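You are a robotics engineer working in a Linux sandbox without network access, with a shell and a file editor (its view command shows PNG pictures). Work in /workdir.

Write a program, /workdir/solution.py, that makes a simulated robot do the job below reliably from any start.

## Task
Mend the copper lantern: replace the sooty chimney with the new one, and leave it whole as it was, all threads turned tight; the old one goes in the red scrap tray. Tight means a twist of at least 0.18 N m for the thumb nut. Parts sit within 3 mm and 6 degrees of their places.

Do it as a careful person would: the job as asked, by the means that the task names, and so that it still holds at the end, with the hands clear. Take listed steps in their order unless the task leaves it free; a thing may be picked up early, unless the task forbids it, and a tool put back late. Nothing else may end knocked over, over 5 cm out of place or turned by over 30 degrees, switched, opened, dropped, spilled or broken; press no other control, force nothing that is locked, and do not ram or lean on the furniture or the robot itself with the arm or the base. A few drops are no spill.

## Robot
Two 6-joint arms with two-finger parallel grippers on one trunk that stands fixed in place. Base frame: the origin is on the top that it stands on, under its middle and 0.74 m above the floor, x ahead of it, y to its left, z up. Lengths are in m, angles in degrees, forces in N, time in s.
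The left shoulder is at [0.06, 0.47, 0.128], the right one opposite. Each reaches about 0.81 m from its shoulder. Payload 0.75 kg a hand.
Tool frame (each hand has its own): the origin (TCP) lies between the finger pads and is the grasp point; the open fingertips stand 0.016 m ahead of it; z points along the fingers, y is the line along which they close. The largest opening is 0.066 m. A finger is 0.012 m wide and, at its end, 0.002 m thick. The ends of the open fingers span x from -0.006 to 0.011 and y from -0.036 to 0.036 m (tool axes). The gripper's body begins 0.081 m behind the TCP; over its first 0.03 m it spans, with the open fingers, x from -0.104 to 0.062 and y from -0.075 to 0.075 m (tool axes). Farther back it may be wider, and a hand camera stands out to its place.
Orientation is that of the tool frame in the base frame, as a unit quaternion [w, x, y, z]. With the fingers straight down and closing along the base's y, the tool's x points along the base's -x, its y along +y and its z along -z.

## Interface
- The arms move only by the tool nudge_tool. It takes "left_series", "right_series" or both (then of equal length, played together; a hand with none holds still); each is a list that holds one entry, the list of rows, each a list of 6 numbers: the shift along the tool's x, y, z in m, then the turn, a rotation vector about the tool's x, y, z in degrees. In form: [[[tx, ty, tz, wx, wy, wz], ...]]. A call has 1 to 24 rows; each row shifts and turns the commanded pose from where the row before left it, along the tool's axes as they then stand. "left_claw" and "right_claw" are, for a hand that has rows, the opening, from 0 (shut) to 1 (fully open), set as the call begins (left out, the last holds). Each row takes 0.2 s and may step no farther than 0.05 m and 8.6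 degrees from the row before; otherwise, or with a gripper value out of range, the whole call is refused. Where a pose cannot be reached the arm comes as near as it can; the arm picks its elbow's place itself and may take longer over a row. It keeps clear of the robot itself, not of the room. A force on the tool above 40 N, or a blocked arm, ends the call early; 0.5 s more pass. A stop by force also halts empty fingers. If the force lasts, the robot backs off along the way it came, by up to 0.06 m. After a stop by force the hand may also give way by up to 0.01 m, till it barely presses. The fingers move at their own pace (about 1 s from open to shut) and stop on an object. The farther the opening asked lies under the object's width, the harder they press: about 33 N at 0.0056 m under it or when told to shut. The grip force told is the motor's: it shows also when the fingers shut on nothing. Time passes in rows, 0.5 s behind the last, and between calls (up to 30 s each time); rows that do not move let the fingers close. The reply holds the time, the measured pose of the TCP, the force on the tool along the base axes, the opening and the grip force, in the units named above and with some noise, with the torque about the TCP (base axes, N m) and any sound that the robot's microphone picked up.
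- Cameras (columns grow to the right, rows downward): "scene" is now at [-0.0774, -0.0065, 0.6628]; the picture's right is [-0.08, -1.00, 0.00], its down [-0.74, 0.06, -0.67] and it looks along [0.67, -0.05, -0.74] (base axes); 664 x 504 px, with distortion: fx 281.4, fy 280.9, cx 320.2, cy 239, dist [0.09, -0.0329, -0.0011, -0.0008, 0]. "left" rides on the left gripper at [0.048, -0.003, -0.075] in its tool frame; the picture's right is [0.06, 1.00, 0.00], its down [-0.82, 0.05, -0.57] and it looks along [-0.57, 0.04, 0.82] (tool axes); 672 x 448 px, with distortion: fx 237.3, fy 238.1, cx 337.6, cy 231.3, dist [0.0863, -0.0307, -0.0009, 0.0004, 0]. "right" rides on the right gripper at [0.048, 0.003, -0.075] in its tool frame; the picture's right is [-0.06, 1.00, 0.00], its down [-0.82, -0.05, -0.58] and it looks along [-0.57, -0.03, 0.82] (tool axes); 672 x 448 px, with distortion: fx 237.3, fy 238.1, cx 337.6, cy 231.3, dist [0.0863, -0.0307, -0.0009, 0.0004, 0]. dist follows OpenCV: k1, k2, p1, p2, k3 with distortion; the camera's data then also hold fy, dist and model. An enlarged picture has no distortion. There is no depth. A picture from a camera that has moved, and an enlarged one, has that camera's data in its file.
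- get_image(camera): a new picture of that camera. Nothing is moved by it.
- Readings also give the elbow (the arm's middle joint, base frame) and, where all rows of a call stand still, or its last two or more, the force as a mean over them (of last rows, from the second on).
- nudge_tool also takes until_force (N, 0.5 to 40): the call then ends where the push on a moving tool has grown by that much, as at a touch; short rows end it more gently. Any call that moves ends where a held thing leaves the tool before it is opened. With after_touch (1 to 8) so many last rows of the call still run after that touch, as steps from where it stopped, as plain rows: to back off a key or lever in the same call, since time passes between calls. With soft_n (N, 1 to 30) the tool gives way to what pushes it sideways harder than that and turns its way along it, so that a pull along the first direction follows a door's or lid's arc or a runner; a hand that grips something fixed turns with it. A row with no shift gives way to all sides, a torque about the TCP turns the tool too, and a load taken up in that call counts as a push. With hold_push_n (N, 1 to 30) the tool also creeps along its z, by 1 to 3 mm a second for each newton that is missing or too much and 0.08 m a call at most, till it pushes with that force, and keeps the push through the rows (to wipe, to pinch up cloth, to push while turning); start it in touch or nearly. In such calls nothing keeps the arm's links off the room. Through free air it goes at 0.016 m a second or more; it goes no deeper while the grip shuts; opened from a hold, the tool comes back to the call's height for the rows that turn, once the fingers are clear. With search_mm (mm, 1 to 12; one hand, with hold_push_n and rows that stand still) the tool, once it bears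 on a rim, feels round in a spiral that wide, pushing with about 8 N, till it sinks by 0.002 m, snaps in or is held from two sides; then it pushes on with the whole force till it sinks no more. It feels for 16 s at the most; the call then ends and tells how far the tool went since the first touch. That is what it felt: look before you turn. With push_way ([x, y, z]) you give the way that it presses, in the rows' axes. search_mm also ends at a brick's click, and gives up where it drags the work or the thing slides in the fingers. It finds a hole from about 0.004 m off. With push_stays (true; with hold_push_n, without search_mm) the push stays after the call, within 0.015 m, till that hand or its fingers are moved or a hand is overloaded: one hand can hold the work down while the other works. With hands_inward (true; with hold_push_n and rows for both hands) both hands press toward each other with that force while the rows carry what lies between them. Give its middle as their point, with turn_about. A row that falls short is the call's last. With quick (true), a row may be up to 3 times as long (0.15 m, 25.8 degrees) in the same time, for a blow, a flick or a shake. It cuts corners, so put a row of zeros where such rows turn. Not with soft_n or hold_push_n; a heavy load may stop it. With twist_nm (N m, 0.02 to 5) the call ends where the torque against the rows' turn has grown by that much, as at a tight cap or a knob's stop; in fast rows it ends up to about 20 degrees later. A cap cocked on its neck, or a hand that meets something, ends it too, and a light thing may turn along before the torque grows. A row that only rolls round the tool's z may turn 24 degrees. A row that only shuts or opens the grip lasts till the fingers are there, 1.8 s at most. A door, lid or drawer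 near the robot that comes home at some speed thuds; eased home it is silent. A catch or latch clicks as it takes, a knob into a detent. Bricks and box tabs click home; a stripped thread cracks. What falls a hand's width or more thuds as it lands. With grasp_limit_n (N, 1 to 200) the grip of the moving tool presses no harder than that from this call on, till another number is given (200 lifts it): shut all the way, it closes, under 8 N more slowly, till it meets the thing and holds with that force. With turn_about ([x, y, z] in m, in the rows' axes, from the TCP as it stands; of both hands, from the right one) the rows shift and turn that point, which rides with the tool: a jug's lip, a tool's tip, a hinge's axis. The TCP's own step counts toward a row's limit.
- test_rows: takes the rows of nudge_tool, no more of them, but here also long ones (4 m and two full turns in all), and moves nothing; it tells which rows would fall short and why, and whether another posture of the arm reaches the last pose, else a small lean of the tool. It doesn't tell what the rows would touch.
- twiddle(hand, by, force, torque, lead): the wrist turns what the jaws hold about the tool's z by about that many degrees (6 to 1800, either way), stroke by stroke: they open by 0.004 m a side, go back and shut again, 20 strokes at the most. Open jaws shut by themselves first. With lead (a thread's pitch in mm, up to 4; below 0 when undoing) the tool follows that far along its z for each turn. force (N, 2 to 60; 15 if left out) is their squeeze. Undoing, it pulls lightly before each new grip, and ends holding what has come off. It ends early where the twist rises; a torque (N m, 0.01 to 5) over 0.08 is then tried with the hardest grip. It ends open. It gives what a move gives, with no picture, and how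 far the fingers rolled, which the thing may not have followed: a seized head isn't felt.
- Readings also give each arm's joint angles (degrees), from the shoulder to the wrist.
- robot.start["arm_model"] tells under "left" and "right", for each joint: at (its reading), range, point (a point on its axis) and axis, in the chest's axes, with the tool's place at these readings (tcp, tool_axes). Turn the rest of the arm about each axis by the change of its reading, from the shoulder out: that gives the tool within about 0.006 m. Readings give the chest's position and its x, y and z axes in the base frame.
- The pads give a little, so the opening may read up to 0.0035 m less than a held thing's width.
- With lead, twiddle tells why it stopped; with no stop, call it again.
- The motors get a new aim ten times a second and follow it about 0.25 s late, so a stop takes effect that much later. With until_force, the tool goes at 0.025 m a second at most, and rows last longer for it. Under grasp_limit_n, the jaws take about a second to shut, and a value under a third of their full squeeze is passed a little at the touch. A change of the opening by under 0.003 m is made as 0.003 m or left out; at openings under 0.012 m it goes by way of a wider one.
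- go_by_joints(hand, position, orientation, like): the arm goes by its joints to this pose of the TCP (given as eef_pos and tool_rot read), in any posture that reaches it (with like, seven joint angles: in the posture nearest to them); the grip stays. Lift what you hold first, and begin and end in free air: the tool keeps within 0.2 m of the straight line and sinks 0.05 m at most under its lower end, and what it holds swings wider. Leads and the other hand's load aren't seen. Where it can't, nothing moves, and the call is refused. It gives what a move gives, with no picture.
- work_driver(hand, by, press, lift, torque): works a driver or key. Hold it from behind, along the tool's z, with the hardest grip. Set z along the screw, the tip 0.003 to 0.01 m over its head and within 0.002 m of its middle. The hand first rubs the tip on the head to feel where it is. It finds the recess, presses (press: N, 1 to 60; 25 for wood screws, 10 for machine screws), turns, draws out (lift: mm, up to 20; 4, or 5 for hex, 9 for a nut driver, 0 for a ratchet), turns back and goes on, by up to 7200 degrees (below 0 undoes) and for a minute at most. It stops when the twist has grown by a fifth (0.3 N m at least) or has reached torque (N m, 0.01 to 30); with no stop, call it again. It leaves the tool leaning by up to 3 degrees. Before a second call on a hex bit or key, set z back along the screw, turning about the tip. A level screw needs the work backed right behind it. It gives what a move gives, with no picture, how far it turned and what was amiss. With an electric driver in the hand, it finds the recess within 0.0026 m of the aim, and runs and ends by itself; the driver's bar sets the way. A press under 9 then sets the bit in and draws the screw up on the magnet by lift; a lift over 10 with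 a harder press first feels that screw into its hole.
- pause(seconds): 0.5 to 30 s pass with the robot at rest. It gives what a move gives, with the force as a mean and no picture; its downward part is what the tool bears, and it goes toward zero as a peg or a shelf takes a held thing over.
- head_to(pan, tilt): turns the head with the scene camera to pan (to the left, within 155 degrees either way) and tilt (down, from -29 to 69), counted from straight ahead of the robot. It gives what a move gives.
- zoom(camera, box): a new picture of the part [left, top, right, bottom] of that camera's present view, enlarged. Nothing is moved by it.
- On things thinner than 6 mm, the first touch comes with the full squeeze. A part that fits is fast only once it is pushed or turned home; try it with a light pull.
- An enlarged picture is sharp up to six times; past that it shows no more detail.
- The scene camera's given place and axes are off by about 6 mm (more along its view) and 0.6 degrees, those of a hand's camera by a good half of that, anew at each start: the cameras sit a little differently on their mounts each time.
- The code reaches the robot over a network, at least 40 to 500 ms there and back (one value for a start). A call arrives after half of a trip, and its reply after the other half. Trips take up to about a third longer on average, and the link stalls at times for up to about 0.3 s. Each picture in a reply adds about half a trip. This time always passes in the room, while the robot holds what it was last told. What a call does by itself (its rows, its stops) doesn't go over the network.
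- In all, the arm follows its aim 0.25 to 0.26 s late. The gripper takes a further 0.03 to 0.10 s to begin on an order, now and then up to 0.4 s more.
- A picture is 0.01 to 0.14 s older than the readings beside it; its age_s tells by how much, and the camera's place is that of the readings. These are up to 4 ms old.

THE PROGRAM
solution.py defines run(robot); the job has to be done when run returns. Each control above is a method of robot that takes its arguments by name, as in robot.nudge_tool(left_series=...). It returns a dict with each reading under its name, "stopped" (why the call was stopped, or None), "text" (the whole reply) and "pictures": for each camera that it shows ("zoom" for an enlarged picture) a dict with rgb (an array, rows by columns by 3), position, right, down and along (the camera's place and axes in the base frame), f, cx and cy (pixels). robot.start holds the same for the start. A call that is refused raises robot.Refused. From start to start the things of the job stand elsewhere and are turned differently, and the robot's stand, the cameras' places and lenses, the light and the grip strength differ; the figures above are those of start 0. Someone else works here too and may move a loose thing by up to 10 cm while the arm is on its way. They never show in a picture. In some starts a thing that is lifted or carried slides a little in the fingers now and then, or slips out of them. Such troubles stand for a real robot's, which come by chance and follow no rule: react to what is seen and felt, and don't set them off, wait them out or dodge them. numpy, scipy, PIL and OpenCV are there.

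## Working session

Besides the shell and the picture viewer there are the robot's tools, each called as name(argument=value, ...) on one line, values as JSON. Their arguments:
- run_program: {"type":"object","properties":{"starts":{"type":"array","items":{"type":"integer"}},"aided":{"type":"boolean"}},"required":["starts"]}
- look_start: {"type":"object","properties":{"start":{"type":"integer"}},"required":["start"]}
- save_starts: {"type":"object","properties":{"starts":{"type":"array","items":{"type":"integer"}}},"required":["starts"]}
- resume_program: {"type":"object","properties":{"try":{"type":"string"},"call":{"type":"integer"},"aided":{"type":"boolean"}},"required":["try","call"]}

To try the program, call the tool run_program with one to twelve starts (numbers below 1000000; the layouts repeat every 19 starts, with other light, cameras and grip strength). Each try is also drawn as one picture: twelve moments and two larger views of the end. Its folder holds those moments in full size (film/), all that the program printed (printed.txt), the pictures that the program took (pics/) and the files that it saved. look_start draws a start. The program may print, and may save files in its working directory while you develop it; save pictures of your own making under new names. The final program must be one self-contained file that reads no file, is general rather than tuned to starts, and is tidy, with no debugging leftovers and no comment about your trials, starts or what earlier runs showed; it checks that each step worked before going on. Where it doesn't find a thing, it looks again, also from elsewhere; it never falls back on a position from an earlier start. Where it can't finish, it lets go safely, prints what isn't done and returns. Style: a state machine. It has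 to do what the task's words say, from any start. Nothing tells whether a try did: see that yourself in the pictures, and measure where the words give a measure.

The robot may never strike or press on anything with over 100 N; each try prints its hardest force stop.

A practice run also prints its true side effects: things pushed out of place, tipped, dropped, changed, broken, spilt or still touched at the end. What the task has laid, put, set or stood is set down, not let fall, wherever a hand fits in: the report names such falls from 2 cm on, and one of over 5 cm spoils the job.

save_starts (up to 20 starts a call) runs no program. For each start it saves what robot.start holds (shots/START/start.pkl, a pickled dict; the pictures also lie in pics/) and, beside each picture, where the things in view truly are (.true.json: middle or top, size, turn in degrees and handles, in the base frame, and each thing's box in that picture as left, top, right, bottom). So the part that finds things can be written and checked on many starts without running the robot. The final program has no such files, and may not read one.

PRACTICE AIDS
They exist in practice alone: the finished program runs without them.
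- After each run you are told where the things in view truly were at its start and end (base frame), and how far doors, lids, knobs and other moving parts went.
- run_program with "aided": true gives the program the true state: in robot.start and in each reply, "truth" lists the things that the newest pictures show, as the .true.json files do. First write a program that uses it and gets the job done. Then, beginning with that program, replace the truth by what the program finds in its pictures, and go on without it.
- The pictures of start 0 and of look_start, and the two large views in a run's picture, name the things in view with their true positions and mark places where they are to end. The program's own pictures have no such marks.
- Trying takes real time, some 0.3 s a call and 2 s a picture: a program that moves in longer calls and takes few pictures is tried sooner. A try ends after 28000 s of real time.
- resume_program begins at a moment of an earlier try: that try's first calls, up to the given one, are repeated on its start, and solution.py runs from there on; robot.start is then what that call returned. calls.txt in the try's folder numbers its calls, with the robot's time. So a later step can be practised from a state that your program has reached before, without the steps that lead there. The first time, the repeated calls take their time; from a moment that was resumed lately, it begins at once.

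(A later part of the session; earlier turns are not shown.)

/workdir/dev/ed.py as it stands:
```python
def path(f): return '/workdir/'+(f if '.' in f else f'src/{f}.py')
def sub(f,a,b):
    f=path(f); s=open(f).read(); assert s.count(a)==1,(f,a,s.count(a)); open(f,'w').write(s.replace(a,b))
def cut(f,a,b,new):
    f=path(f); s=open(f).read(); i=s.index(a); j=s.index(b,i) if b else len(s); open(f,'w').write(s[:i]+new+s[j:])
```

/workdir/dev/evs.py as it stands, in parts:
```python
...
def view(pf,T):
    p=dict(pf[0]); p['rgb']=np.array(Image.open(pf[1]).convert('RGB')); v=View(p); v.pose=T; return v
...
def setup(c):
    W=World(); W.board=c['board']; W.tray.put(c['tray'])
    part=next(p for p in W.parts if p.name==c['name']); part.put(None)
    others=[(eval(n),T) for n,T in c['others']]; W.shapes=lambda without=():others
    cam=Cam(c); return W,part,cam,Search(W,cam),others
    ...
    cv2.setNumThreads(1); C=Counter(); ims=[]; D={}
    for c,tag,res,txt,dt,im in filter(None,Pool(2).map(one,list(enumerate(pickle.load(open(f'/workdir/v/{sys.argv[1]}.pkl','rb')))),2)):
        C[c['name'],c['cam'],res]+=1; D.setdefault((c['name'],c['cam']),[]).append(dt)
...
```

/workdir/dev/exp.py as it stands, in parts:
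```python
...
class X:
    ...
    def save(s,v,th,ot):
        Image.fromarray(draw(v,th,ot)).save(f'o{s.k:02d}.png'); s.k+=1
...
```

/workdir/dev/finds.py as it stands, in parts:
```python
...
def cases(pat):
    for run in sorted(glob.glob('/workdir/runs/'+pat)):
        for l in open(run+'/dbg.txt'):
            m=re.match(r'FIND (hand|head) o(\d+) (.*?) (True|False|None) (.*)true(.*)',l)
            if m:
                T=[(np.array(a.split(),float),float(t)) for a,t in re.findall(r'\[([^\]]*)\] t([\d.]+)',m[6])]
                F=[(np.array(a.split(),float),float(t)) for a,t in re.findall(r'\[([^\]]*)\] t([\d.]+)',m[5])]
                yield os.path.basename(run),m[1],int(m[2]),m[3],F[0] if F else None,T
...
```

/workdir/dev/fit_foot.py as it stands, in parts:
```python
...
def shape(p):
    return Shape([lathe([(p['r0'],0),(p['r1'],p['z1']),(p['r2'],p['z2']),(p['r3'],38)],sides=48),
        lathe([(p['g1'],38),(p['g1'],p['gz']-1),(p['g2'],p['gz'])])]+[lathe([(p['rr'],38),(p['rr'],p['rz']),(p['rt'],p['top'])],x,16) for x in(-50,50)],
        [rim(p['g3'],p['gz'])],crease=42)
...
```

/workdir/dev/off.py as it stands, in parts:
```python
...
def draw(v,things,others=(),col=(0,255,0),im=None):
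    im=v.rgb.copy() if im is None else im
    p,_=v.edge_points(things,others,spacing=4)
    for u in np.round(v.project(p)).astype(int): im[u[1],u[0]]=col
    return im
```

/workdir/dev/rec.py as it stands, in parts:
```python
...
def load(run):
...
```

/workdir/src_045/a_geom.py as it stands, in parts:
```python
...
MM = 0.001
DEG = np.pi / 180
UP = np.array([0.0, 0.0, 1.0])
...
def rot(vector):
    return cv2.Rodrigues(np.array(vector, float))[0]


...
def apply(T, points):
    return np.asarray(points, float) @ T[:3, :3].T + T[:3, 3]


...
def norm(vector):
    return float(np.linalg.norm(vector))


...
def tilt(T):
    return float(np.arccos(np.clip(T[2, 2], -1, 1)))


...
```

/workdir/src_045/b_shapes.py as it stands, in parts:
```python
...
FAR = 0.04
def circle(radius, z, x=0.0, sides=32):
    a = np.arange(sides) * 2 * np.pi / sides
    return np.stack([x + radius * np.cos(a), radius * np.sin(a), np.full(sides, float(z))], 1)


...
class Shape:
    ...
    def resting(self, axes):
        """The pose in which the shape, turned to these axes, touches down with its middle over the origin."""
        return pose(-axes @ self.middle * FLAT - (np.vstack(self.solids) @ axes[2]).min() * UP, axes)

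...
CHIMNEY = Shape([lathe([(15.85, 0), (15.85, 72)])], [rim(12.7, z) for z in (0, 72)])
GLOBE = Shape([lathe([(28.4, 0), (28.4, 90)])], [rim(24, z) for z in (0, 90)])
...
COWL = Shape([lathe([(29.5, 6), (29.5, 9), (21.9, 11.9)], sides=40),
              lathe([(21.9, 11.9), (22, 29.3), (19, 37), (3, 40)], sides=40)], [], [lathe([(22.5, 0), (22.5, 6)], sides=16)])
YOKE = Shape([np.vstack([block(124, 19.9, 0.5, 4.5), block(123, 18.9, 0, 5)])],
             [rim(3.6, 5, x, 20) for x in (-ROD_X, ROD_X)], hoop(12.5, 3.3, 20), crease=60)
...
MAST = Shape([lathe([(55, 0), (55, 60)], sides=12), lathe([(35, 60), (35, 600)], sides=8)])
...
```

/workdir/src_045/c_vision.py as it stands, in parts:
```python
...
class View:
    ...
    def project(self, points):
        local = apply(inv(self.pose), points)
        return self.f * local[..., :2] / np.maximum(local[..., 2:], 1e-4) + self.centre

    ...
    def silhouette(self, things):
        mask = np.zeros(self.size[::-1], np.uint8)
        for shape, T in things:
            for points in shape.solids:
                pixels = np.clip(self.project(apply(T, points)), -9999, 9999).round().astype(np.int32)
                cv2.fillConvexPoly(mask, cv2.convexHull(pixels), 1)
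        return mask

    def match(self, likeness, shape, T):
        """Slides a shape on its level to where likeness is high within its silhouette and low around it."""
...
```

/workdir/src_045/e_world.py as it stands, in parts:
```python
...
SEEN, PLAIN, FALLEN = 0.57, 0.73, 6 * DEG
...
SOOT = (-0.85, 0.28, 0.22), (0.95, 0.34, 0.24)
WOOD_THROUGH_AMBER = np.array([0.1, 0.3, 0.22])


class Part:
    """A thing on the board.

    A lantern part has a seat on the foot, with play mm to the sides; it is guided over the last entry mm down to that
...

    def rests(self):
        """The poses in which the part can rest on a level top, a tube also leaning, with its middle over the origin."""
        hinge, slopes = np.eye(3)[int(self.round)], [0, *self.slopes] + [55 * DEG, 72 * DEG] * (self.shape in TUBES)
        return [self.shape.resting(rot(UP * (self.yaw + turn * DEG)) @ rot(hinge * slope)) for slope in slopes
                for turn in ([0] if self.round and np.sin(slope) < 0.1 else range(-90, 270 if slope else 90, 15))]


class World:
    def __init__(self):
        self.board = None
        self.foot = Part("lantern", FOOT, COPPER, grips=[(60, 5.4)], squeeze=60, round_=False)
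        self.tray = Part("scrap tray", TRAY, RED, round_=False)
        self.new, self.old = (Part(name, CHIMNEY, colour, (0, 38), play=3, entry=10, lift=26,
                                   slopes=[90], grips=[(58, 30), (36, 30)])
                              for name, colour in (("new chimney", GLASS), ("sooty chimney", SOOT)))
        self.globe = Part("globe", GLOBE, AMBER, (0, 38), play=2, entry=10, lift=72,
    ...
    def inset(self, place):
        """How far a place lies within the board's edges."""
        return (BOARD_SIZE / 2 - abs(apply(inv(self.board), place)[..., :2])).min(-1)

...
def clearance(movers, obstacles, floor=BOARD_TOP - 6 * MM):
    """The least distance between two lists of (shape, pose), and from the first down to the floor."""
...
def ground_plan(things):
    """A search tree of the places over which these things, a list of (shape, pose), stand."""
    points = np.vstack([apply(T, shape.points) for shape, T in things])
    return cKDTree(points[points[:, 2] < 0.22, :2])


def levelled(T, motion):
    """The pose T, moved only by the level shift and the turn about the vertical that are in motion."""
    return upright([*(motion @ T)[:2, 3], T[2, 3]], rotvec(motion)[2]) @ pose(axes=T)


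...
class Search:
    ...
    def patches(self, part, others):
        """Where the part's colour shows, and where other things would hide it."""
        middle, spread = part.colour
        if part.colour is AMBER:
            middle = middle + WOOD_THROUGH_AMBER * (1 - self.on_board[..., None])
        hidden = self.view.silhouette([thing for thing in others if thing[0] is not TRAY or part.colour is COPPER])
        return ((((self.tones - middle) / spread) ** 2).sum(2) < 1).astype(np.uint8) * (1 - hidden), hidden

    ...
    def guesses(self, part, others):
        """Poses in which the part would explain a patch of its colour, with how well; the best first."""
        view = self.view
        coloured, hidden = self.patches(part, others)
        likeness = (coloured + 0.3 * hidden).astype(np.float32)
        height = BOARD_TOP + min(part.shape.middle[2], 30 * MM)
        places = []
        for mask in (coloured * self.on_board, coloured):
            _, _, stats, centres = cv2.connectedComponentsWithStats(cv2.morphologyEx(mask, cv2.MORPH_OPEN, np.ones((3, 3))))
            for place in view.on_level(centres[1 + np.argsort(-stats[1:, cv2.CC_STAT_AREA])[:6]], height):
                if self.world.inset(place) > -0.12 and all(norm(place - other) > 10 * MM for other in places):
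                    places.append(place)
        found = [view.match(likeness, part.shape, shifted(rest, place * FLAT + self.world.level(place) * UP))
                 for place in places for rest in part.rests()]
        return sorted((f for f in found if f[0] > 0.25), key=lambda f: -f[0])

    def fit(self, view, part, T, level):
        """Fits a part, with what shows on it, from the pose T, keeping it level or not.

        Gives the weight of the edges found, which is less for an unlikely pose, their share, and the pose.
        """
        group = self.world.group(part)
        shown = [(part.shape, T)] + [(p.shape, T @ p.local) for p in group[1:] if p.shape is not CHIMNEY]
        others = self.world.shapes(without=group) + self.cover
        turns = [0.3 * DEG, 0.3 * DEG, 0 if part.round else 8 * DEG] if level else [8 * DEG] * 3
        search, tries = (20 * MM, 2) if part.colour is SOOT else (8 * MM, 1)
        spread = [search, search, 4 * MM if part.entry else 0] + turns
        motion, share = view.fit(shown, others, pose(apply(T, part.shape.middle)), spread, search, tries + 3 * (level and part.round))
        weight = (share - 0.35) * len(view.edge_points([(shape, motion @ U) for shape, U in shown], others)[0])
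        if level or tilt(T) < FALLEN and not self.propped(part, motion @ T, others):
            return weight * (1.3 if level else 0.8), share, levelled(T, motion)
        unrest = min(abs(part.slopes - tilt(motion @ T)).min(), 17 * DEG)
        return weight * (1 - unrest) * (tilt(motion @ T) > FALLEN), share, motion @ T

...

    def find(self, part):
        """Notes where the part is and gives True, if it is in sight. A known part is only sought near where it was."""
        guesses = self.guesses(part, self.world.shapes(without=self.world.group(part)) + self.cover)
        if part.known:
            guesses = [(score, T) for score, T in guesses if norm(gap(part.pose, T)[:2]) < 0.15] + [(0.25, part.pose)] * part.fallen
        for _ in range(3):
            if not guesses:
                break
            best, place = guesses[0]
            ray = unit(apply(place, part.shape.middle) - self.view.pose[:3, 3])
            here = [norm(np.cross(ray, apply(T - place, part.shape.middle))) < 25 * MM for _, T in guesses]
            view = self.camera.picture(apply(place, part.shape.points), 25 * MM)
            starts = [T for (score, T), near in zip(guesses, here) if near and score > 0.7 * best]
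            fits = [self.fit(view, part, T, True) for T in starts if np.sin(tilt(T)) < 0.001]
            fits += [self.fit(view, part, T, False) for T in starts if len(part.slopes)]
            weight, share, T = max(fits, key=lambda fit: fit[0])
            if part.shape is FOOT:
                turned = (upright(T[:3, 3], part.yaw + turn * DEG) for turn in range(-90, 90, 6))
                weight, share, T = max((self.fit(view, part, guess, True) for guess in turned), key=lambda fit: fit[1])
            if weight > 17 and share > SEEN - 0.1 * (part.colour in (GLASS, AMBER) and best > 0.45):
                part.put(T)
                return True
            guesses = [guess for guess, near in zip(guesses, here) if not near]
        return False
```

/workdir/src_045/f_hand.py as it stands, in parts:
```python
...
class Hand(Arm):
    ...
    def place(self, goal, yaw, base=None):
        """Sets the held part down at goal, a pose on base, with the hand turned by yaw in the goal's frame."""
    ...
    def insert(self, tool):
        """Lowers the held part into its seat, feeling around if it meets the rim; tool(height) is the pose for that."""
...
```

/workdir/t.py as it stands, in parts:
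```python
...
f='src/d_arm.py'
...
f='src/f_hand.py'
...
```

run_program(starts=[176,177,178,180,181,182,184,186], aided=true)

```text
start 176: the program ran to its end; ended at 1470 s after 546 calls; force stops 0; side effects: none; picture: runs/050_start176/film.png
truly, at the start (base frame, m): new chimney middle [0.332, 0.092, 0.046], turned 45.0 degrees; ribbed amber globe middle [0.255, -0.071, 0.093], turned 45.0 degrees; copper cowl middle [0.255, -0.071, 0.152], turned 45.0 degrees; brass yoke middle [0.255, -0.071, 0.189], turned 45.0 degrees; thumb nut middle [0.219, -0.106, 0.184], turned 45.0 degrees; thumb nut middle [0.29, -0.035, 0.184], turned 45.0 degrees; sooty chimney middle [0.255, -0.071, 0.084], turned 45.0 degrees; scrap top [0.392, 0.013, 0.014], turned -123.0 degrees; lantern leaflet middle [0.276, 0.357, 0.133], turned 38.0 degrees
truly, at the end (base frame, m): new chimney middle [0.332, 0.092, 0.046], turned 45.0 degrees; ribbed amber globe middle [0.25, -0.068, 0.093], turned 36.0 degrees; copper cowl middle [0.25, -0.068, 0.152], turned 36.0 degrees; brass yoke middle [0.25, -0.068, 0.189], turned 36.0 degrees; thumb nut middle [0.21, -0.097, 0.184], turned -138.0 degrees; thumb nut middle [0.291, -0.038, 0.185], turned -6.0 degrees; sooty chimney middle [0.251, -0.067, 0.084], turned 36.0 degrees; scrap top [0.391, 0.013, 0.014], turned -124.0 degrees; lantern foot middle [0.251, -0.068, 0.1], turned 36.0 degrees; grey work board middle [0.283, -0.099, 0.005], turned 45.0 degrees; red scrap tray middle [0.391, 0.013, 0.023], turned -124.0 degrees; lantern leaflet middle [0.276, 0.357, 0.133], turned 38.0 degrees

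start 177: the program ran to its end; ended at 1191 s after 626 calls; force stops 0; side effects: none; picture: runs/050_start177/film.png
truly, at the start (base frame, m): new chimney middle [0.39, 0.066, 0.046], turned 75.0 degrees; ribbed amber globe middle [0.255, -0.071, 0.093], turned 45.0 degrees; copper cowl middle [0.255, -0.071, 0.152], turned 45.0 degrees; brass yoke middle [0.255, -0.071, 0.189], turned 45.0 degrees; thumb nut middle [0.219, -0.106, 0.184], turned 45.0 degrees; thumb nut middle [0.29, -0.035, 0.184], turned 45.0 degrees; sooty chimney middle [0.255, -0.071, 0.084], turned 45.0 degrees; scrap top [0.481, 0.014, 0.014], turned 45.0 degrees; lantern leaflet middle [0.273, 0.371, 0.133], turned 58.0 degrees
truly, at the end (base frame, m): new chimney middle [0.39, 0.067, 0.046], turned 75.0 degrees; ribbed amber globe middle [0.242, -0.068, 0.093], turned 33.0 degrees; copper cowl middle [0.242, -0.068, 0.152], turned 33.0 degrees; brass yoke middle [0.242, -0.068, 0.189], turned 33.0 degrees; thumb nut middle [0.2, -0.096, 0.185], turned -48.0 degrees; thumb nut middle [0.284, -0.04, 0.184], turned -30.0 degrees; sooty chimney middle [0.242, -0.068, 0.084], turned 34.0 degrees; scrap top [0.481, 0.014, 0.014], turned 45.0 degrees; lantern foot middle [0.242, -0.068, 0.1], turned 34.0 degrees; grey work board middle [0.283, -0.099, 0.005], turned 45.0 degrees; red scrap tray middle [0.481, 0.014, 0.023], turned 45.0 degrees; lantern leaflet middle [0.273, 0.371, 0.133], turned 58.0 degrees

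start 178: the program ran to its end; ended at 1031 s after 525 calls; force stops 0; side effects: none; picture: runs/050_start178/film.png
truly, at the start (base frame, m): new chimney middle [0.311, 0.081, 0.046], turned -114.0 degrees; ribbed amber globe middle [0.255, -0.071, 0.093], turned 45.0 degrees; copper cowl middle [0.255, -0.071, 0.152], turned 45.0 degrees; brass yoke middle [0.255, -0.071, 0.189], turned 45.0 degrees; thumb nut middle [0.219, -0.106, 0.184], turned 45.0 degrees; thumb nut middle [0.29, -0.035, 0.184], turned 45.0 degrees; sooty chimney middle [0.255, -0.071, 0.084], turned 45.0 degrees; scrap top [0.406, -0.004, 0.014], turned 59.0 degrees; lantern foot middle [0.255, -0.071, 0.1], turned 45.0 degrees; grey work board middle [0.283, -0.099, 0.005], turned 45.0 degrees; red scrap tray middle [0.406, -0.004, 0.023], turned 59.0 degrees; lantern leaflet middle [0.297, 0.351, 0.133], turned 46.0 degrees
truly, at the end (base frame, m): new chimney middle [0.311, 0.081, 0.046], turned -114.0 degrees; ribbed amber globe middle [0.25, -0.065, 0.093], turned 30.0 degrees; copper cowl middle [0.25, -0.065, 0.152], turned 30.0 degrees; brass yoke middle [0.25, -0.065, 0.189], turned 29.0 degrees; thumb nut middle [0.207, -0.09, 0.184], turned -151.0 degrees; thumb nut middle [0.294, -0.04, 0.185], turned -4.0 degrees; sooty chimney middle [0.251, -0.064, 0.084], turned 30.0 degrees; scrap top [0.406, -0.004, 0.014], turned 59.0 degrees; lantern foot middle [0.251, -0.065, 0.1], turned 30.0 degrees; grey work board middle [0.283, -0.099, 0.005], turned 45.0 degrees; red scrap tray middle [0.406, -0.004, 0.023], turned 59.0 degrees; lantern leaflet middle [0.297, 0.351, 0.133], turned 46.0 degrees

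start 180: the program ran to its end; ended at 1244 s after 579 calls; force stops 0; side effects: none; picture: runs/050_start180/film.png
truly, at the start (base frame, m): new chimney middle [0.138, -0.12, 0.046], turned -105.0 degrees; ribbed amber globe middle [0.255, -0.071, 0.093], turned 45.0 degrees; copper cowl middle [0.255, -0.071, 0.152], turned 45.0 degrees; brass yoke middle [0.255, -0.071, 0.189], turned 45.0 degrees; thumb nut middle [0.219, -0.106, 0.184], turned 45.0 degrees; thumb nut middle [0.29, -0.035, 0.184], turned 45.0 degrees; sooty chimney middle [0.255, -0.071, 0.084], turned 45.0 degrees; scrap top [0.359, 0.136, 0.014], turned 8.0 degrees; lantern leaflet middle [0.285, 0.394, 0.133], turned 45.0 degrees
truly, at the end (base frame, m): new chimney middle [0.138, -0.119, 0.046], turned -105.0 degrees; ribbed amber globe middle [0.254, -0.071, 0.093], turned 41.0 degrees; copper cowl middle [0.253, -0.071, 0.152], turned 41.0 degrees; brass yoke middle [0.253, -0.071, 0.189], turned 40.0 degrees; thumb nut middle [0.215, -0.104, 0.185], turned -17.0 degrees; thumb nut middle [0.292, -0.039, 0.184], turned 128.0 degrees; sooty chimney middle [0.254, -0.071, 0.084], turned 40.0 degrees; scrap top [0.359, 0.136, 0.014], turned 8.0 degrees; lantern foot middle [0.254, -0.071, 0.1], turned 40.0 degrees; grey work board middle [0.283, -0.099, 0.005], turned 45.0 degrees; red scrap tray middle [0.359, 0.136, 0.023], turned 8.0 degrees; lantern leaflet middle [0.285, 0.394, 0.133], turned 45.0 degrees

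start 181: the program ran to its end; ended at 1052 s after 550 calls; force stops 0; side effects: none; picture: runs/050_start181/film.png
truly, at the start (base frame, m): new chimney middle [0.416, 0.104, 0.046], turned 59.0 degrees; ribbed amber globe middle [0.255, -0.071, 0.093], turned 45.0 degrees; copper cowl middle [0.255, -0.071, 0.152], turned 45.0 degrees; brass yoke middle [0.255, -0.071, 0.189], turned 45.0 degrees; thumb nut middle [0.219, -0.106, 0.184], turned 45.0 degrees; thumb nut middle [0.29, -0.035, 0.184], turned 45.0 degrees; sooty chimney middle [0.255, -0.071, 0.084], turned 45.0 degrees; scrap top [0.481, 0.014, 0.014], turned 45.0 degrees; lantern leaflet middle [0.316, 0.376, 0.133], turned 36.0 degrees; lantern foot middle [0.255, -0.071, 0.1], turned 45.0 degrees; grey work board middle [0.283, -0.099, 0.005], turned 45.0 degrees; red scrap tray middle [0.481, 0.014, 0.023], turned 45.0 degrees
truly, at the end (base frame, m): new chimney middle [0.416, 0.104, 0.046], turned 59.0 degrees; ribbed amber globe middle [0.248, -0.07, 0.093], turned 34.0 degrees; copper cowl middle [0.248, -0.071, 0.152], turned 34.0 degrees; brass yoke middle [0.248, -0.071, 0.189], turned 34.0 degrees; thumb nut middle [0.207, -0.099, 0.184], turned -173.0 degrees; thumb nut middle [0.289, -0.042, 0.185], turned -16.0 degrees; sooty chimney middle [0.247, -0.07, 0.084], turned 34.0 degrees; scrap top [0.481, 0.014, 0.014], turned 45.0 degrees; lantern foot middle [0.248, -0.07, 0.1], turned 34.0 degrees; grey work board middle [0.283, -0.099, 0.005], turned 45.0 degrees; lantern leaflet middle [0.316, 0.376, 0.133], turned 36.0 degrees; red scrap tray middle [0.481, 0.014, 0.023], turned 45.0 degrees

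start 182: the program ran to its end; ended at 1195 s after 531 calls; force stops 0; side effects: none; picture: runs/050_start182/film.png
truly, at the start (base frame, m): new chimney middle [0.348, 0.106, 0.046], turned -179.0 degrees; ribbed amber globe middle [0.255, -0.071, 0.093], turned 45.0 degrees; copper cowl middle [0.255, -0.071, 0.152], turned 45.0 degrees; brass yoke middle [0.255, -0.071, 0.189], turned 45.0 degrees; thumb nut middle [0.219, -0.106, 0.184], turned 45.0 degrees; thumb nut middle [0.29, -0.035, 0.184], turned 45.0 degrees; sooty chimney middle [0.255, -0.071, 0.084], turned 45.0 degrees; scrap top [0.481, 0.014, 0.014], turned 45.0 degrees; lantern foot middle [0.255, -0.071, 0.1], turned 45.0 degrees; grey work board middle [0.283, -0.099, 0.005], turned 45.0 degrees; lantern leaflet middle [0.268, 0.362, 0.133], turned 50.0 degrees; red scrap tray middle [0.481, 0.014, 0.023], turned 45.0 degrees
truly, at the end (base frame, m): new chimney middle [0.348, 0.106, 0.046], turned -179.0 degrees; ribbed amber globe middle [0.257, -0.069, 0.093], turned 40.0 degrees; copper cowl middle [0.257, -0.069, 0.152], turned 40.0 degrees; brass yoke middle [0.257, -0.069, 0.189], turned 40.0 degrees; thumb nut middle [0.218, -0.101, 0.184], turned -148.0 degrees; thumb nut middle [0.295, -0.037, 0.185], turned -2.0 degrees; sooty chimney middle [0.257, -0.069, 0.084], turned 40.0 degrees; scrap top [0.481, 0.014, 0.014], turned 45.0 degrees; lantern foot middle [0.257, -0.069, 0.1], turned 40.0 degrees; grey work board middle [0.283, -0.099, 0.005], turned 45.0 degrees; lantern leaflet middle [0.268, 0.362, 0.133], turned 50.0 degrees; red scrap tray middle [0.481, 0.014, 0.023], turned 45.0 degrees

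start 184: the program ran to its end; ended at 935 s after 512 calls; force stops 0; side effects: none; picture: runs/050_start184/film.png
truly, at the start (base frame, m): new chimney middle [0.266, 0.103, 0.046], turned -159.0 degrees; ribbed amber globe middle [0.255, -0.071, 0.093], turned 45.0 degrees; copper cowl middle [0.255, -0.071, 0.152], turned 45.0 degrees; brass yoke middle [0.255, -0.071, 0.189], turned 45.0 degrees; thumb nut middle [0.219, -0.106, 0.184], turned 45.0 degrees; thumb nut middle [0.29, -0.035, 0.184], turned 45.0 degrees; sooty chimney middle [0.255, -0.071, 0.084], turned 45.0 degrees; scrap top [0.417, 0.011, 0.014], turned 114.0 degrees; lantern foot middle [0.255, -0.071, 0.1], turned 45.0 degrees; red scrap tray middle [0.417, 0.011, 0.023], turned 114.0 degrees; grey work board middle [0.283, -0.099, 0.005], turned 45.0 degrees; lantern leaflet middle [0.286, 0.392, 0.133], turned 51.0 degrees
truly, at the end (base frame, m): new chimney middle [0.266, 0.103, 0.046], turned -159.0 degrees; ribbed amber globe middle [0.254, -0.066, 0.093], turned 36.0 degrees; copper cowl middle [0.254, -0.066, 0.152], turned 37.0 degrees; brass yoke middle [0.255, -0.066, 0.189], turned 37.0 degrees; thumb nut middle [0.214, -0.096, 0.184], turned -118.0 degrees; thumb nut middle [0.294, -0.036, 0.185], turned 1.0 degrees; sooty chimney middle [0.255, -0.066, 0.084], turned 37.0 degrees; scrap top [0.417, 0.011, 0.014], turned 114.0 degrees; lantern foot middle [0.254, -0.066, 0.1], turned 37.0 degrees; grey work board middle [0.283, -0.099, 0.005], turned 45.0 degrees; lantern leaflet middle [0.286, 0.392, 0.133], turned 51.0 degrees; red scrap tray middle [0.417, 0.011, 0.023], turned 114.0 degrees

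start 186: the program ran to its end; ended at 1007 s after 518 calls; force stops 0; side effects: none; picture: runs/050_start186/film.png
truly, at the start (base frame, m): new chimney middle [0.375, 0.093, 0.046], turned 40.0 degrees; ribbed amber globe middle [0.255, -0.071, 0.093], turned 45.0 degrees; copper cowl middle [0.255, -0.071, 0.152], turned 45.0 degrees; brass yoke middle [0.255, -0.071, 0.189], turned 45.0 degrees; thumb nut middle [0.219, -0.106, 0.184], turned 45.0 degrees; thumb nut middle [0.29, -0.035, 0.184], turned 45.0 degrees; sooty chimney middle [0.255, -0.071, 0.084], turned 45.0 degrees; scrap top [0.481, 0.014, 0.014], turned 45.0 degrees; lantern leaflet middle [0.272, 0.391, 0.133], turned 55.0 degrees
truly, at the end (base frame, m): new chimney middle [0.375, 0.093, 0.046], turned 40.0 degrees; ribbed amber globe middle [0.253, -0.07, 0.093], turned 37.0 degrees; copper cowl middle [0.253, -0.07, 0.152], turned 37.0 degrees; brass yoke middle [0.253, -0.07, 0.189], turned 37.0 degrees; thumb nut middle [0.214, -0.1, 0.184], turned -138.0 degrees; thumb nut middle [0.293, -0.039, 0.185], turned -4.0 degrees; sooty chimney middle [0.254, -0.07, 0.084], turned 37.0 degrees; scrap top [0.481, 0.014, 0.014], turned 45.0 degrees; lantern foot middle [0.254, -0.07, 0.1], turned 37.0 degrees; grey work board middle [0.283, -0.099, 0.005], turned 45.0 degrees; lantern leaflet middle [0.272, 0.391, 0.133], turned 55.0 degrees; red scrap tray middle [0.481, 0.014, 0.023], turned 45.0 degrees
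```

```bash
cd /workdir; cp built_045.py solution.py; n=$(ls runs | tail -1 | cut -c1-3); for d in runs/${n}_*; do echo $d; cat $d/hy.txt | cut -c1-420; done
```

```text
runs/050_start176
initial
   0.14: turned 11 (r1.0; s3; stopped: the grip shut on nothing, 91s) | 0.18: turned 17 (r2.0; s3, 71s)
mine [np.float64(0.244), np.float64(0.248), np.float64(0.251)] free 0.057
   0.18: turned 1 (r0.0; s2; rose, 55s) | 0.22: turned -4 (r2.0; s3, 71s) | 0.27: turned 3 (stopped: the force on the tool changed by as much as was asked; the commanded pose is now the measured one; r16.0; s1, 51s)
   0.18: turned 0 (r0.0; s2; rose, 55s) | 0.22: turned 1 (r2.0; s3, 72s) | 0.27: turned 2 (r8.0; s3; stopped: the arm has no room for the strokes, 84s)
runs/050_start177
initial
   0.14: turned 12 (r15.0; s2; rose, 23s) | 0.18: turned 15 (r0.0; s2; rose, 41s)
mine [np.float64(0.253), np.float64(0.249), np.float64(0.278)] free 0.078
   0.18: turned 0 (r0.0; s2; rose, 55s) | 0.22: turned 3 (r0.0; s2; rose, 53s) | 0.27: turned 7 (r2.0; s3, 70s)
   0.18: turned 0 (r9.0; s2; rose, 18s) | 0.22: turned -12 (stopped: the force on the tool changed by as much as was asked; the commanded pose is now the measured one; r16.0; s2, 66s) | 0.27: turned 9 (r2.0; s2; rose, 56s)
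runs/050_start178
initial
   0.14: turned 11 (r16.0; s2; rose, 56s) | 0.18: turned 15 (r0.0; s2; rose, 41s)
mine [np.float64(0.245), np.float64(0.244), np.float64(0.317)] free 0.095
   0.18: turned 6 (stopped: the force on the tool changed by as much as was asked; the commanded pose is now the measured one; r0.0; s1, 32s) | 0.22: turned 3 (r0.0; s2; rose, 22s) | 0.27: turned 5 (r5.0; s2; rose, 14s)
   0.18: turned 4 (r2.0; s3, 71s) | 0.22: turned 5 (r16.0; s2; rose, 55s) | 0.27: turned 1 (r0.0; s2; rose, 55s)
runs/050_start180
initial
   0.14: turned 10 (r1.0; s2; rose, 53s) | 0.18: turned 12 (r0.0; s2; rose, 55s)
mine [np.float64(0.263), np.float64(0.254), np.float64(0.271)] free 0.128
   0.18: turned -1 (r0.0; s2; rose, 55s) | 0.22: turned 3 (r2.0; s3, 70s) | 0.27: turned 2 (r2.0; s3; stopped: the grip shut on nothing, 88s)
   0.18: turned -1 (r0.0; s2; rose, 20s) | 0.22: turned 0 (stopped: the force on the tool changed by as much as was asked; the commanded pose is now the measured one; r0.0; s1, 49s) | 0.27: turned 0 (r8.0; s2; rose, 15s)
runs/050_start181
initial
   0.14: turned 11 (r0.0; s2; rose, 22s) | 0.18: turned 1 (r4.0; s2; rose, 29s)
mine [np.float64(0.241), np.float64(0.252), np.float64(0.27)] free 0.109
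   0.18: turned 1 (stopped: the force on the tool changed by as much as was asked; the commanded pose is now the measured one; r0.0; s1, 48s) | 0.22: turned 2 (r0.0; s2; rose, 55s) | 0.27: turned 3 (r29.0; s2; rose, 14s)
   0.18: turned -1 (r0.0; s2; rose, 41s) | 0.22: turned 3 (r2.0; s3, 70s) | 0.27: turned 0 (r0.0; s2; rose, 55s)
runs/050_start182
initial
   0.14: turned 10 (r1.0; s2; rose, 55s) | 0.18: turned 3 (r9.0; s3, 71s)
mine [np.float64(0.259), np.float64(0.239), np.float64(0.297)] free 0.067
   0.18: turned 7 (r0.0; s2; rose, 56s) | 0.22: turned 1 (stopped: the force on the tool changed by as much as was asked; the commanded pose is now the measured one; r0.0; s1, 33s) | 0.27: turned 7 (r4.0; s2; rose, 19s)
   0.18: turned 1 (r8.0; s2; rose, 56s) | 0.22: turned 3 (r12.0; s2; rose, 42s) | 0.27: turned 4 (r30.0; s3, 72s)
runs/050_start184
initial
   0.14: turned 12 (r0.0; s2; rose, 55s) | 0.18: turned 15 (r0.0; s2; rose, 22s)
mine [np.float64(0.261), np.float64(0.258), np.float64(0.255)] free 0.087
   0.18: turned 1 (r0.0; s2; rose, 19s) | 0.22: turned 1 (r5.0; s2; rose, 15s) | 0.27: turned 5 (r12.0; s2; rose, 15s)
   0.18: turned -27 (r1.0; s2; rose, 57s) | 0.22: turned 2 (r0.0; s2; rose, 22s) | 0.27: turned 7 (r2.0; s3, 71s)
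runs/050_start186
initial
   0.14: turned 5 (r8.0; s2; rose, 54s) | 0.18: turned 8 (stopped: the force on the tool changed by as much as was asked; the commanded pose is now the measured one; r9.0; s3, 78s)
mine [np.float64(0.254), np.float64(0.277), np.float64(0.328)] free 0.114
   0.18: turned 0 (r0.0; s2; rose, 19s) | 0.22: turned 2 (r0.0; s2; rose, 23s) | 0.27: turned 3 (r15.0; s2; rose, 19s)
   0.18: turned 0 (r8.0; s2; rose, 55s) | 0.22: turned 1 (r0.0; s2; rose, 55s) | 0.27: turned 0 (r8.0; s2; rose, 35s)
```

```bash
cd /workdir; cat dev/ed.py; ls v/*.pkl; cat dev/finds.py | head -40; (time python dev/evs.py set42) > v/base42.txt 2>&1; cat v/base42.txt | cut -c1-170
```

```text
def path(f): return '/workdir/'+(f if '.' in f else f'src/{f}.py')
def sub(f,a,b):
    f=path(f); s=open(f).read(); assert s.count(a)==1,(f,a,s.count(a)); open(f,'w').write(s.replace(a,b))
def cut(f,a,b,new):
    f=path(f); s=open(f).read(); i=s.index(a); j=s.index(b,i) if b else len(s); open(f,'w').write(s[:i]+new+s[j:])
v/kin.pkl
v/route.pkl
v/seek42.pkl
v/set37.pkl
v/set37_hyp.pkl
v/set38.pkl
v/set42.pkl
v/soot.pkl
"""Every Search.find of some runs: the wide picture, the close ones, and the truth."""
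import sys,re; sys.path[:0]=['/workdir/src','/workdir/dev']
from glances import *
def cases(pat):
    for run in sorted(glob.glob('/workdir/runs/'+pat)):
        for l in open(run+'/dbg.txt'):
            m=re.match(r'FIND (hand|head) o(\d+) (.*?) (True|False|None) (.*)true(.*)',l)
            if m:
                T=[(np.array(a.split(),float),float(t)) for a,t in re.findall(r'\[([^\]]*)\] t([\d.]+)',m[6])]
                F=[(np.array(a.split(),float),float(t)) for a,t in re.findall(r'\[([^\]]*)\] t([\d.]+)',m[5])]
                yield os.path.basename(run),m[1],int(m[2]),m[3],F[0] if F else None,T
if __name__=='__main__':
    C=Counter()
    for run,cam,k,name,F,T in cases(sys.argv[1]):
        if name in('lantern','scrap tray'): continue
        if F is None: C[name,cam,'none',tuple(sorted(int(t//15*15) for _,t in T))]+=1; continue
        d,t=min([(norm((F[0]-c)[:2]),t) for c,t in T],default=(999,0))
        C[name,cam,int(F[1]),int(round(t/5)*5) if d<30 else 'absent']+=1
    for k in sorted(C,key=str): print(*k,'x',C[k])
#8# 2s130 o74 head globe wrong got 0 true 90 d 14 dz 16
#10# 2s130 o76 head yoke wrong got 105 true 0 d 15 dz -9
#22# 2s131 o52 head cowl none [([456, -171, 29], 38)]
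#26# 2s131 o59 hand cowl none [([456, -171, 29], 38)]
#27# 2s131 o60 hand cowl none [([456, -171, 29], 38)]
#28# 2s131 o62 hand cowl none [([456, -171, 29], 38)]
#29# 2s131 o63 hand cowl absent got 110 true 38 d 516 dz 0
#30# 2s131 o64 hand cowl none [([456, -171, 29], 38)]
#31# 2s131 o65 hand cowl none [([456, -171, 29], 38)]
#32# 2s131 o76 hand cowl wrong got 0 true 38 d 9 dz 1
#33# 2s131 o77 hand cowl none [([456, -171, 29], 38)]
#34# 2s131 o89 hand cowl none [([456, -171, 29], 38)]
#35# 2s131 o97 hand cowl absent got 114 true 38 d 512 dz 3
#38# 2s131 o123 hand cowl none [([455, -171, 29], 38)] (was found)
#39# 2s131 o131 head cowl none [([455, -171, 29], 38)] (was found)
#40# 2s131 o138 hand cowl none [([455, -171, 29], 38)]
#43# 2s131 o167 hand cowl none [([455, -172, 29], 38)]
#44# 2s131 o168 hand cowl none [([455, -172, 29], 38)]
#45# 2s131 o172 hand cowl absent got 114 true 38 d 516 dz -1
#46# 2s131 o187 hand cowl wrong got 110 true 38 d 3 dz -4
#47# 2s131 o189 hand cowl none [([455, -172, 29], 38)]
#49# 2s131 o231 hand cowl absent got 113 true 38 d 509 dz 2
#50# 2s131 o238 hand cowl none [([455, -172, 29], 38)]
#52# 2s131 o274 head cowl none [([455, -172, 29], 38)]
#56# 2s131 o281 hand cowl absent got 115 true 38 d 507 dz 5
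#74# 2s133 o87 head yoke wrong got 106 true 0 d 8 dz -11
#78# 2s133 o133 hand cowl absent got 160 true 110 d 1855 dz 739
#104# 2s136 o53 hand yoke wrong got 0 true 127 d 23 dz 7
#105# 2s136 o54 head yoke wrong got 103 true 127 d 11 dz -4
#106# 2s136 o58 head yoke wrong got 106 true 127 d 13 dz -5
#108# 2s136 o81 hand globe none [([146, 69, 28], 90)]
#109# 2s136 o82 hand yoke wrong got 114 true 127 d 12 dz -4
#110# 2s136 o126 hand globe absent got 49 true 90 d 39 dz 33
#111# 2s136 o127 hand yoke wrong got 113 true 127 d 5 dz -4
#112# 2s136 o133 head yoke none [([333, -198, 21], 127)] (was found)
#113# 2s136 o135 head thumb nut absent got 180 true 0 d 36 dz -0
#114# 2s136 o139 hand yoke wrong got 0 true 127 d 16 dz 7
#118# 2s137 o7 hand new chimney none [([400, 71, 46], 0)]
#121# 2s137 o56 hand thumb nut absent got 56 true 0 d 278 dz 2
#122# 2s137 o58 hand thumb nut none [([60, -355, 10], 38), ([325, -219, 18], 0)]
#123# 2s137 o60 hand thumb nut absent got 38 true 0 d 386 dz 3
#126# 2s137 o70 hand thumb nut none [([60, -355, 10], 38), ([325, -219, 18], 0)]
#127# 2s137 o71 hand thumb nut none [([60, -355, 10], 38), ([325, -219, 18], 0)]
#129# 2s137 o83 hand thumb nut none [([60, -355, 10], 38), ([325, -219, 18], 0)]
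#130# 2s137 o84 hand thumb nut absent got 38 true 0 d 389 dz 2
#131# 2s137 o111 hand thumb nut absent got 56 true 0 d 279 dz 3
#141# 2s139 o80 head cowl wrong got 0 true 177 d 8 dz -1
#142# 2s139 o81 head yoke wrong got 105 true 0 d 9 dz -10
#151# 2s139 o123 head globe wrong got 0 true 14 d 32 dz -43
#152# 2s139 o131 hand globe absent got 51 true 14 d 52 dz -39
#153# 2s139 o139 head globe wrong got 0 true 14 d 20 dz -43
#154# 2s139 o152 head globe wrong got 57 true 0 d 28 dz -34
#155# 2s139 o159 hand globe none [([255, -71, 93], 0)]
#156# 2s139 o163 hand globe none [([255, -71, 93], 0)]
#158# 2s139 o166 hand globe none [([255, -71, 93], 0)]
#159# 2s139 o173 head globe wrong got 54 true 0 d 31 dz -35
#160# 2s139 o181 hand globe absent got 54 true 0 d 43 dz -30
#161# 2s139 o182 hand globe none [([255, -70, 93], 0)]
#162# 2s139 o183 hand globe none [([255, -70, 93], 0)] (was found)
#163# 2s139 o184 hand globe none [([255, -70, 93], 0)]
#165# 2s139 o189 hand globe none [([255, -70, 93], 0)]
#166# 2s139 o190 hand globe absent got 52 true 0 d 84 dz -36
#167# 2s139 o192 hand globe none [([255, -70, 93], 0)]
cowl hand {'none': 13, 'absent': 6, 'wrong': 2, 'ok': 6} cpu 5.7 17.2
cowl head {'ok': 6, 'none': 3, 'wrong': 1} cpu 2.5 3.5
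globe hand {'ok': 7, 'none': 9, 'absent': 4} cpu 3.0 8.2
globe head {'wrong': 5, 'ok': 5} cpu 2.7 4.5
new chimney hand {'ok': 8, 'none': 1} cpu 1.4 3.0
new chimney head {'ok': 21} cpu 1.2 1.6
sooty chimney hand {'ok': 1} cpu 2.9 2.9
sooty chimney head {'ok': 8} cpu 2.2 4.8
thumb nut hand {'ok': 13, 'absent': 4, 'none': 4} cpu 2.0 2.9
thumb nut head {'ok': 30, 'absent': 1} cpu 2.1 4.0
yoke hand {'ok': 1, 'wrong': 4} cpu 0.9 1.1
yoke head {'wrong': 5, 'ok': 6, 'none': 1} cpu 0.7 2.2

real	3m46.752s
user	7m26.809s
sys	0m1.165s
```

```bash
cd /workdir; cat > dev/showc.py <<'E'
"""Shows offline cases with the true place ringed. args: set ids"""
import sys; sys.argv,ids=sys.argv[:2],[int(x) for x in sys.argv[2:]]
from evs import *
C=pickle.load(open(f'/workdir/v/{sys.argv[1]}.pkl','rb')); ims=[]
for i in ids:
    c=C[i]; v=view(c['wide'],c['pose']); im=v.rgb.copy()
    for p,t in c['T']: cv2.circle(im,tuple(v.project(p*MM).astype(int)),38,(0,255,0),1)
    im=cv2.resize(im,(500,int(500*len(im)/im.shape[1]))); W=np.zeros((400,500,3),np.uint8); W[:min(400,len(im))]=im[:400]; cv2.putText(W,f"{i} {c['name']}",(3,14),0,.5,(255,255,0),1); ims.append(W)
while len(ims)%3: ims.append(ims[0]*0)
Image.fromarray(np.vstack([np.hstack(ims[k:k+3]) for k in range(0,len(ims),3)])).save('/workdir/v/c.png')
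E
python dev/showc.py set42 22 32 46 109 122 127
```

```text
(no output)
```

View /workdir/v/c.png

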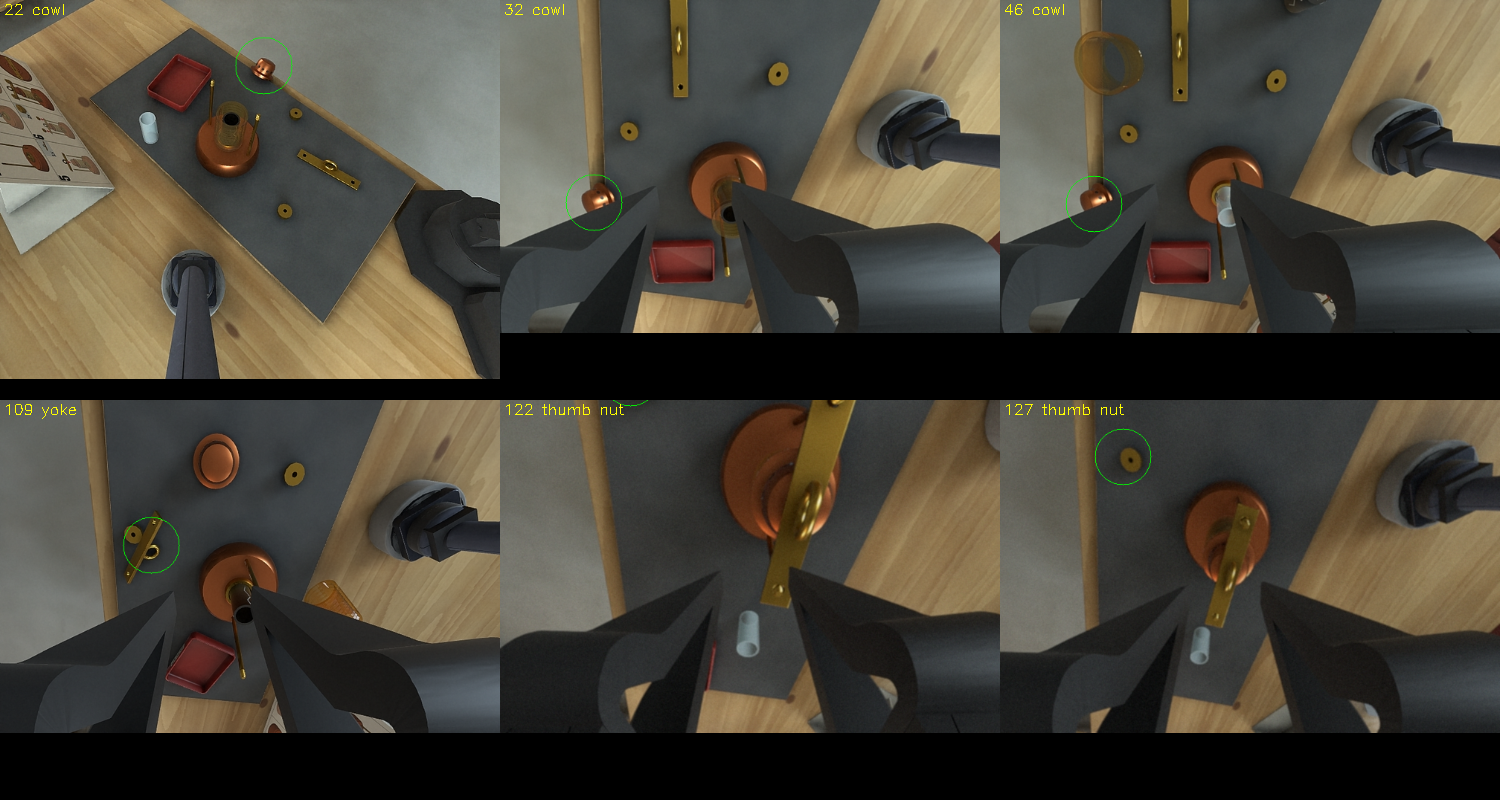

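```bash
cd /workdir; cat > /tmp/e1.py <<'E'
import sys; sys.path.insert(0,'/workdir/dev')
from ed import *
cut('e_world','    def rests(self):','class World:','''    def rests(self, leaning):
        """The poses in which the part can rest on a level top, or also lean on something, with its middle over the origin."""
        tips = [np.eye(3)[int(self.round)] * slope for slope in (0, *self.slopes)]
        tips += list(np.radians(LEANINGS[self.shape])) if leaning else []
        return [self.shape.resting(rot(UP * (self.yaw + turn * DEG)) @ rot(tip)) for tip in tips
                for turn in ([0] if self.round and np.sin(norm(tip)) < 0.1 else range(-90, 270 if tip.any() else 90, 15))]


''')
sub('e_world','''WOOD_THROUGH_AMBER = np.array([0.1, 0.3, 0.22])
''','''WOOD_THROUGH_AMBER = np.array([0.1, 0.3, 0.22])

# How a shape may be tipped when it leans on something (rotation vectors in degrees).
LEANINGS = {CHIMNEY: [(0, 55, 0), (0, 72, 0)], GLOBE: [(0, 55, 0), (0, 72, 0)], COWL: [(0, 35, 0), (0, 70, 0), (0, 140, 0)],
            YOKE: [(30, 0, 0), (55, 0, 0), (80, 0, 0), (130, 0, 0), (0, 22, 0)]}
''')
sub('e_world','''                 for place in places for rest in part.rests()]
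''','''                 for place in places for rest in part.rests(self.may_lean(part, place, others))]
''')
sub('e_world','''    def fit(self, view, part, T, level):''','''    def may_lean(self, part, place, others):
        """Whether another thing, or the board's edge, is close enough to that place for the part to lean on."""
        return part.shape in LEANINGS and min(abs(self.world.inset(place)), ground_plan(others).query(place[:2])[0]) < part.shape.radius + 15 * MM

    def fit(self, view, part, T, level):''')
cut('e_world','        if level or tilt(T) < FALLEN and not self.propped','    def find(self, part):','''        room = clearance([(part.shape, motion @ T)], others, -2 * FAR)
        weight *= 1 - np.clip(-room / (30 * MM) - 0.15, 0, 0.5) * (part.entry > 0)
        slope, propped = tilt(motion @ T), room < 4 * MM or abs(self.world.inset((motion @ T)[:3, 3])) < 0.8 * part.shape.radius
        if level or tilt(T) < FALLEN and slope < (FALLEN if propped else 3 * FALLEN):
            return weight * (1.3 if level else 0.8), share, levelled(T, motion)
        unrest = min(abs(part.slopes - slope).min(), (9 if propped else 20) * DEG)
        return weight * (1 - unrest) * (slope > FALLEN), share, motion @ T

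''')
E
python /tmp/e1.py; grep -n "rests(\|propped(" src/*.py dev/*.py | cut -c1-140; (time python dev/evs.py set42 cowl,yoke) > v/new42.txt 2>&1; cat v/new42.txt | cut -c1-170
```

```text
src/e_world.py:99:    def rests(self, leaning):
src/e_world.py:229:                 for place in places for rest in part.rests(self.may_lean(part, place, others))]
#10# 2s130 o76 head yoke wrong got 105 true 0 d 15 dz -9
#29# 2s131 o63 hand cowl absent got 110 true 38 d 516 dz 0
#30# 2s131 o64 hand cowl none [([456, -171, 29], 38)]
#31# 2s131 o65 hand cowl none [([456, -171, 29], 38)]
#35# 2s131 o97 hand cowl absent got 114 true 38 d 512 dz 3
#38# 2s131 o123 hand cowl none [([455, -171, 29], 38)] (was found)
#43# 2s131 o167 hand cowl none [([455, -172, 29], 38)]
#45# 2s131 o172 hand cowl absent got 114 true 38 d 516 dz -1
#49# 2s131 o231 hand cowl absent got 113 true 38 d 509 dz 2
#50# 2s131 o238 hand cowl none [([455, -172, 29], 38)]
#56# 2s131 o281 hand cowl absent got 115 true 38 d 507 dz 5
#74# 2s133 o87 head yoke wrong got 106 true 0 d 8 dz -11
#78# 2s133 o133 hand cowl absent got 160 true 110 d 1855 dz 739
#104# 2s136 o53 hand yoke wrong got 0 true 127 d 23 dz 7
#109# 2s136 o82 hand yoke wrong got 113 true 127 d 12 dz 0
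#111# 2s136 o127 hand yoke wrong got 113 true 127 d 11 dz 1
#114# 2s136 o139 hand yoke wrong got 50 true 127 d 23 dz 15
#141# 2s139 o80 head cowl wrong got 27 true 177 d 4 dz 7
#142# 2s139 o81 head yoke wrong got 105 true 0 d 9 dz -10
cowl hand {'ok': 16, 'absent': 6, 'none': 5} cpu 10.4 28.0
cowl head {'ok': 9, 'wrong': 1} cpu 4.7 7.7
yoke hand {'ok': 1, 'wrong': 4} cpu 3.0 4.3
yoke head {'wrong': 3, 'ok': 9} cpu 1.5 3.3

real	3m7.053s
user	6m1.985s
sys	0m0.298s
```

```bash
cd /workdir; cat > dev/hy2.py <<'E'
"""Lists and draws the hypotheses of offline cases. args: set ids"""
import sys; sys.argv,ids=sys.argv[:2],[int(x) for x in sys.argv[2:]]
from evs import *
C=pickle.load(open(f'/workdir/v/{sys.argv[1]}.pkl','rb')); ims=[]
for i in ids:
    c=C[i]; W,part,cam,S,others=setup(c); S.cover=[(MAST,np.eye(4))]*(c['cam']=='hand'); L=[]; f=S.fit
    def g(view,part,T,level):
        r=f(view,part,T,level); L.append((r,T,view)); return r
    S.fit=g; S.find(part); col,hid=S.patches(part,others); lik=(col+.3*hid).astype(np.float32); seen=[]
    print(i,c['cam'],c['T'],len(L))
    for (w,sh,T),T0,v in sorted(L,key=lambda l:-l[0][0]):
        if any(abs(T[:3,2]-U[:3,2]).max()<.2 for U in seen) or len(seen)>3: continue
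        seen.append(T); print(f'   w {w:.0f} share {sh:.2f} tilt {tilt(T)/DEG:.0f} from {tilt(T0)/DEG:.0f} match {S.view.match(lik,part.shape,T)[0]:.2f} low {(apply(T,part.shape.points)[:,2].min())/MM:.0f} room {clearance([(part.shape,T)],others,-1)/MM:.0f}',(apply(T,part.shape.middle)/MM).round())
        im=dv.draw(v,[(part.shape,T)],others); m=v.silhouette([(part.shape,T)]); cv2.drawContours(im,cv2.findContours(m,cv2.RETR_LIST,1)[0],-1,(255,0,255),1)
        px=v.project(apply(T,part.shape.points)); mid=(px.min(0)+px.max(0))/2; h=max(np.ptp(px,axis=0).max()*.6,50); im=cv2.resize(cv2.getRectSubPix(im,(int(2*h),)*2,tuple(mid.round()+.5)),(330,330)); cv2.putText(im,f'{i} t{tilt(T)/DEG:.0f} w{w:.0f}',(3,14),0,.5,(255,255,0),1); ims.append(im)
    while len(ims)%4: ims.append(ims[0]*0)
Image.fromarray(np.vstack([np.hstack(ims[k:k+4]) for k in range(0,len(ims),4)])).save('/workdir/v/c.png')
E
python dev/hy2.py set42 104 109 114
```

```text
104 hand [(array([ 333., -198.,   21.]), 127.0)] 30
   w 89 share 0.74 tilt 0 from 0 match 0.73 low 10 room 6 [ 355. -194.   28.]
   w 67 share 0.84 tilt 115 from 130 match 0.72 low 13 room 2 [ 343. -191.   22.]
   w 58 share 0.74 tilt 63 from 55 match 0.69 low 8 room -2 [ 344. -219.   28.]
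   w 56 share 0.75 tilt 41 from 55 match 0.73 low 8 room 2 [ 349. -191.   29.]
109 hand [(array([ 333., -198.,   21.]), 127.0)] 46
   w 68 share 0.91 tilt 113 from 130 match 0.71 low 6 room 3 [ 343. -191.   21.]
   w 57 share 0.81 tilt 125 from 130 match 0.64 low 11 room -5 [ 347. -216.   22.]
   w 56 share 0.77 tilt 52 from 55 match 0.62 low 10 room 3 [ 344. -190.   30.]
   w 55 share 0.76 tilt 110 from 130 match 0.65 low 14 room -5 [ 358. -215.   22.]
114 hand [(array([ 333., -198.,   21.]), 127.0)] 25
   w 84 share 0.95 tilt 50 from 30 match 0.52 low 7 room -3 [ 350. -212.   36.]
   w 65 share 0.83 tilt 116 from 130 match 0.55 low 12 room -2 [ 342. -190.   22.]
   w 63 share 0.68 tilt 0 from 0 match 0.55 low 10 room -5 [ 348. -196.   28.]
   w 56 share 0.75 tilt 144 from 130 match 0.61 low 10 room 4 [ 349. -214.   24.]
```

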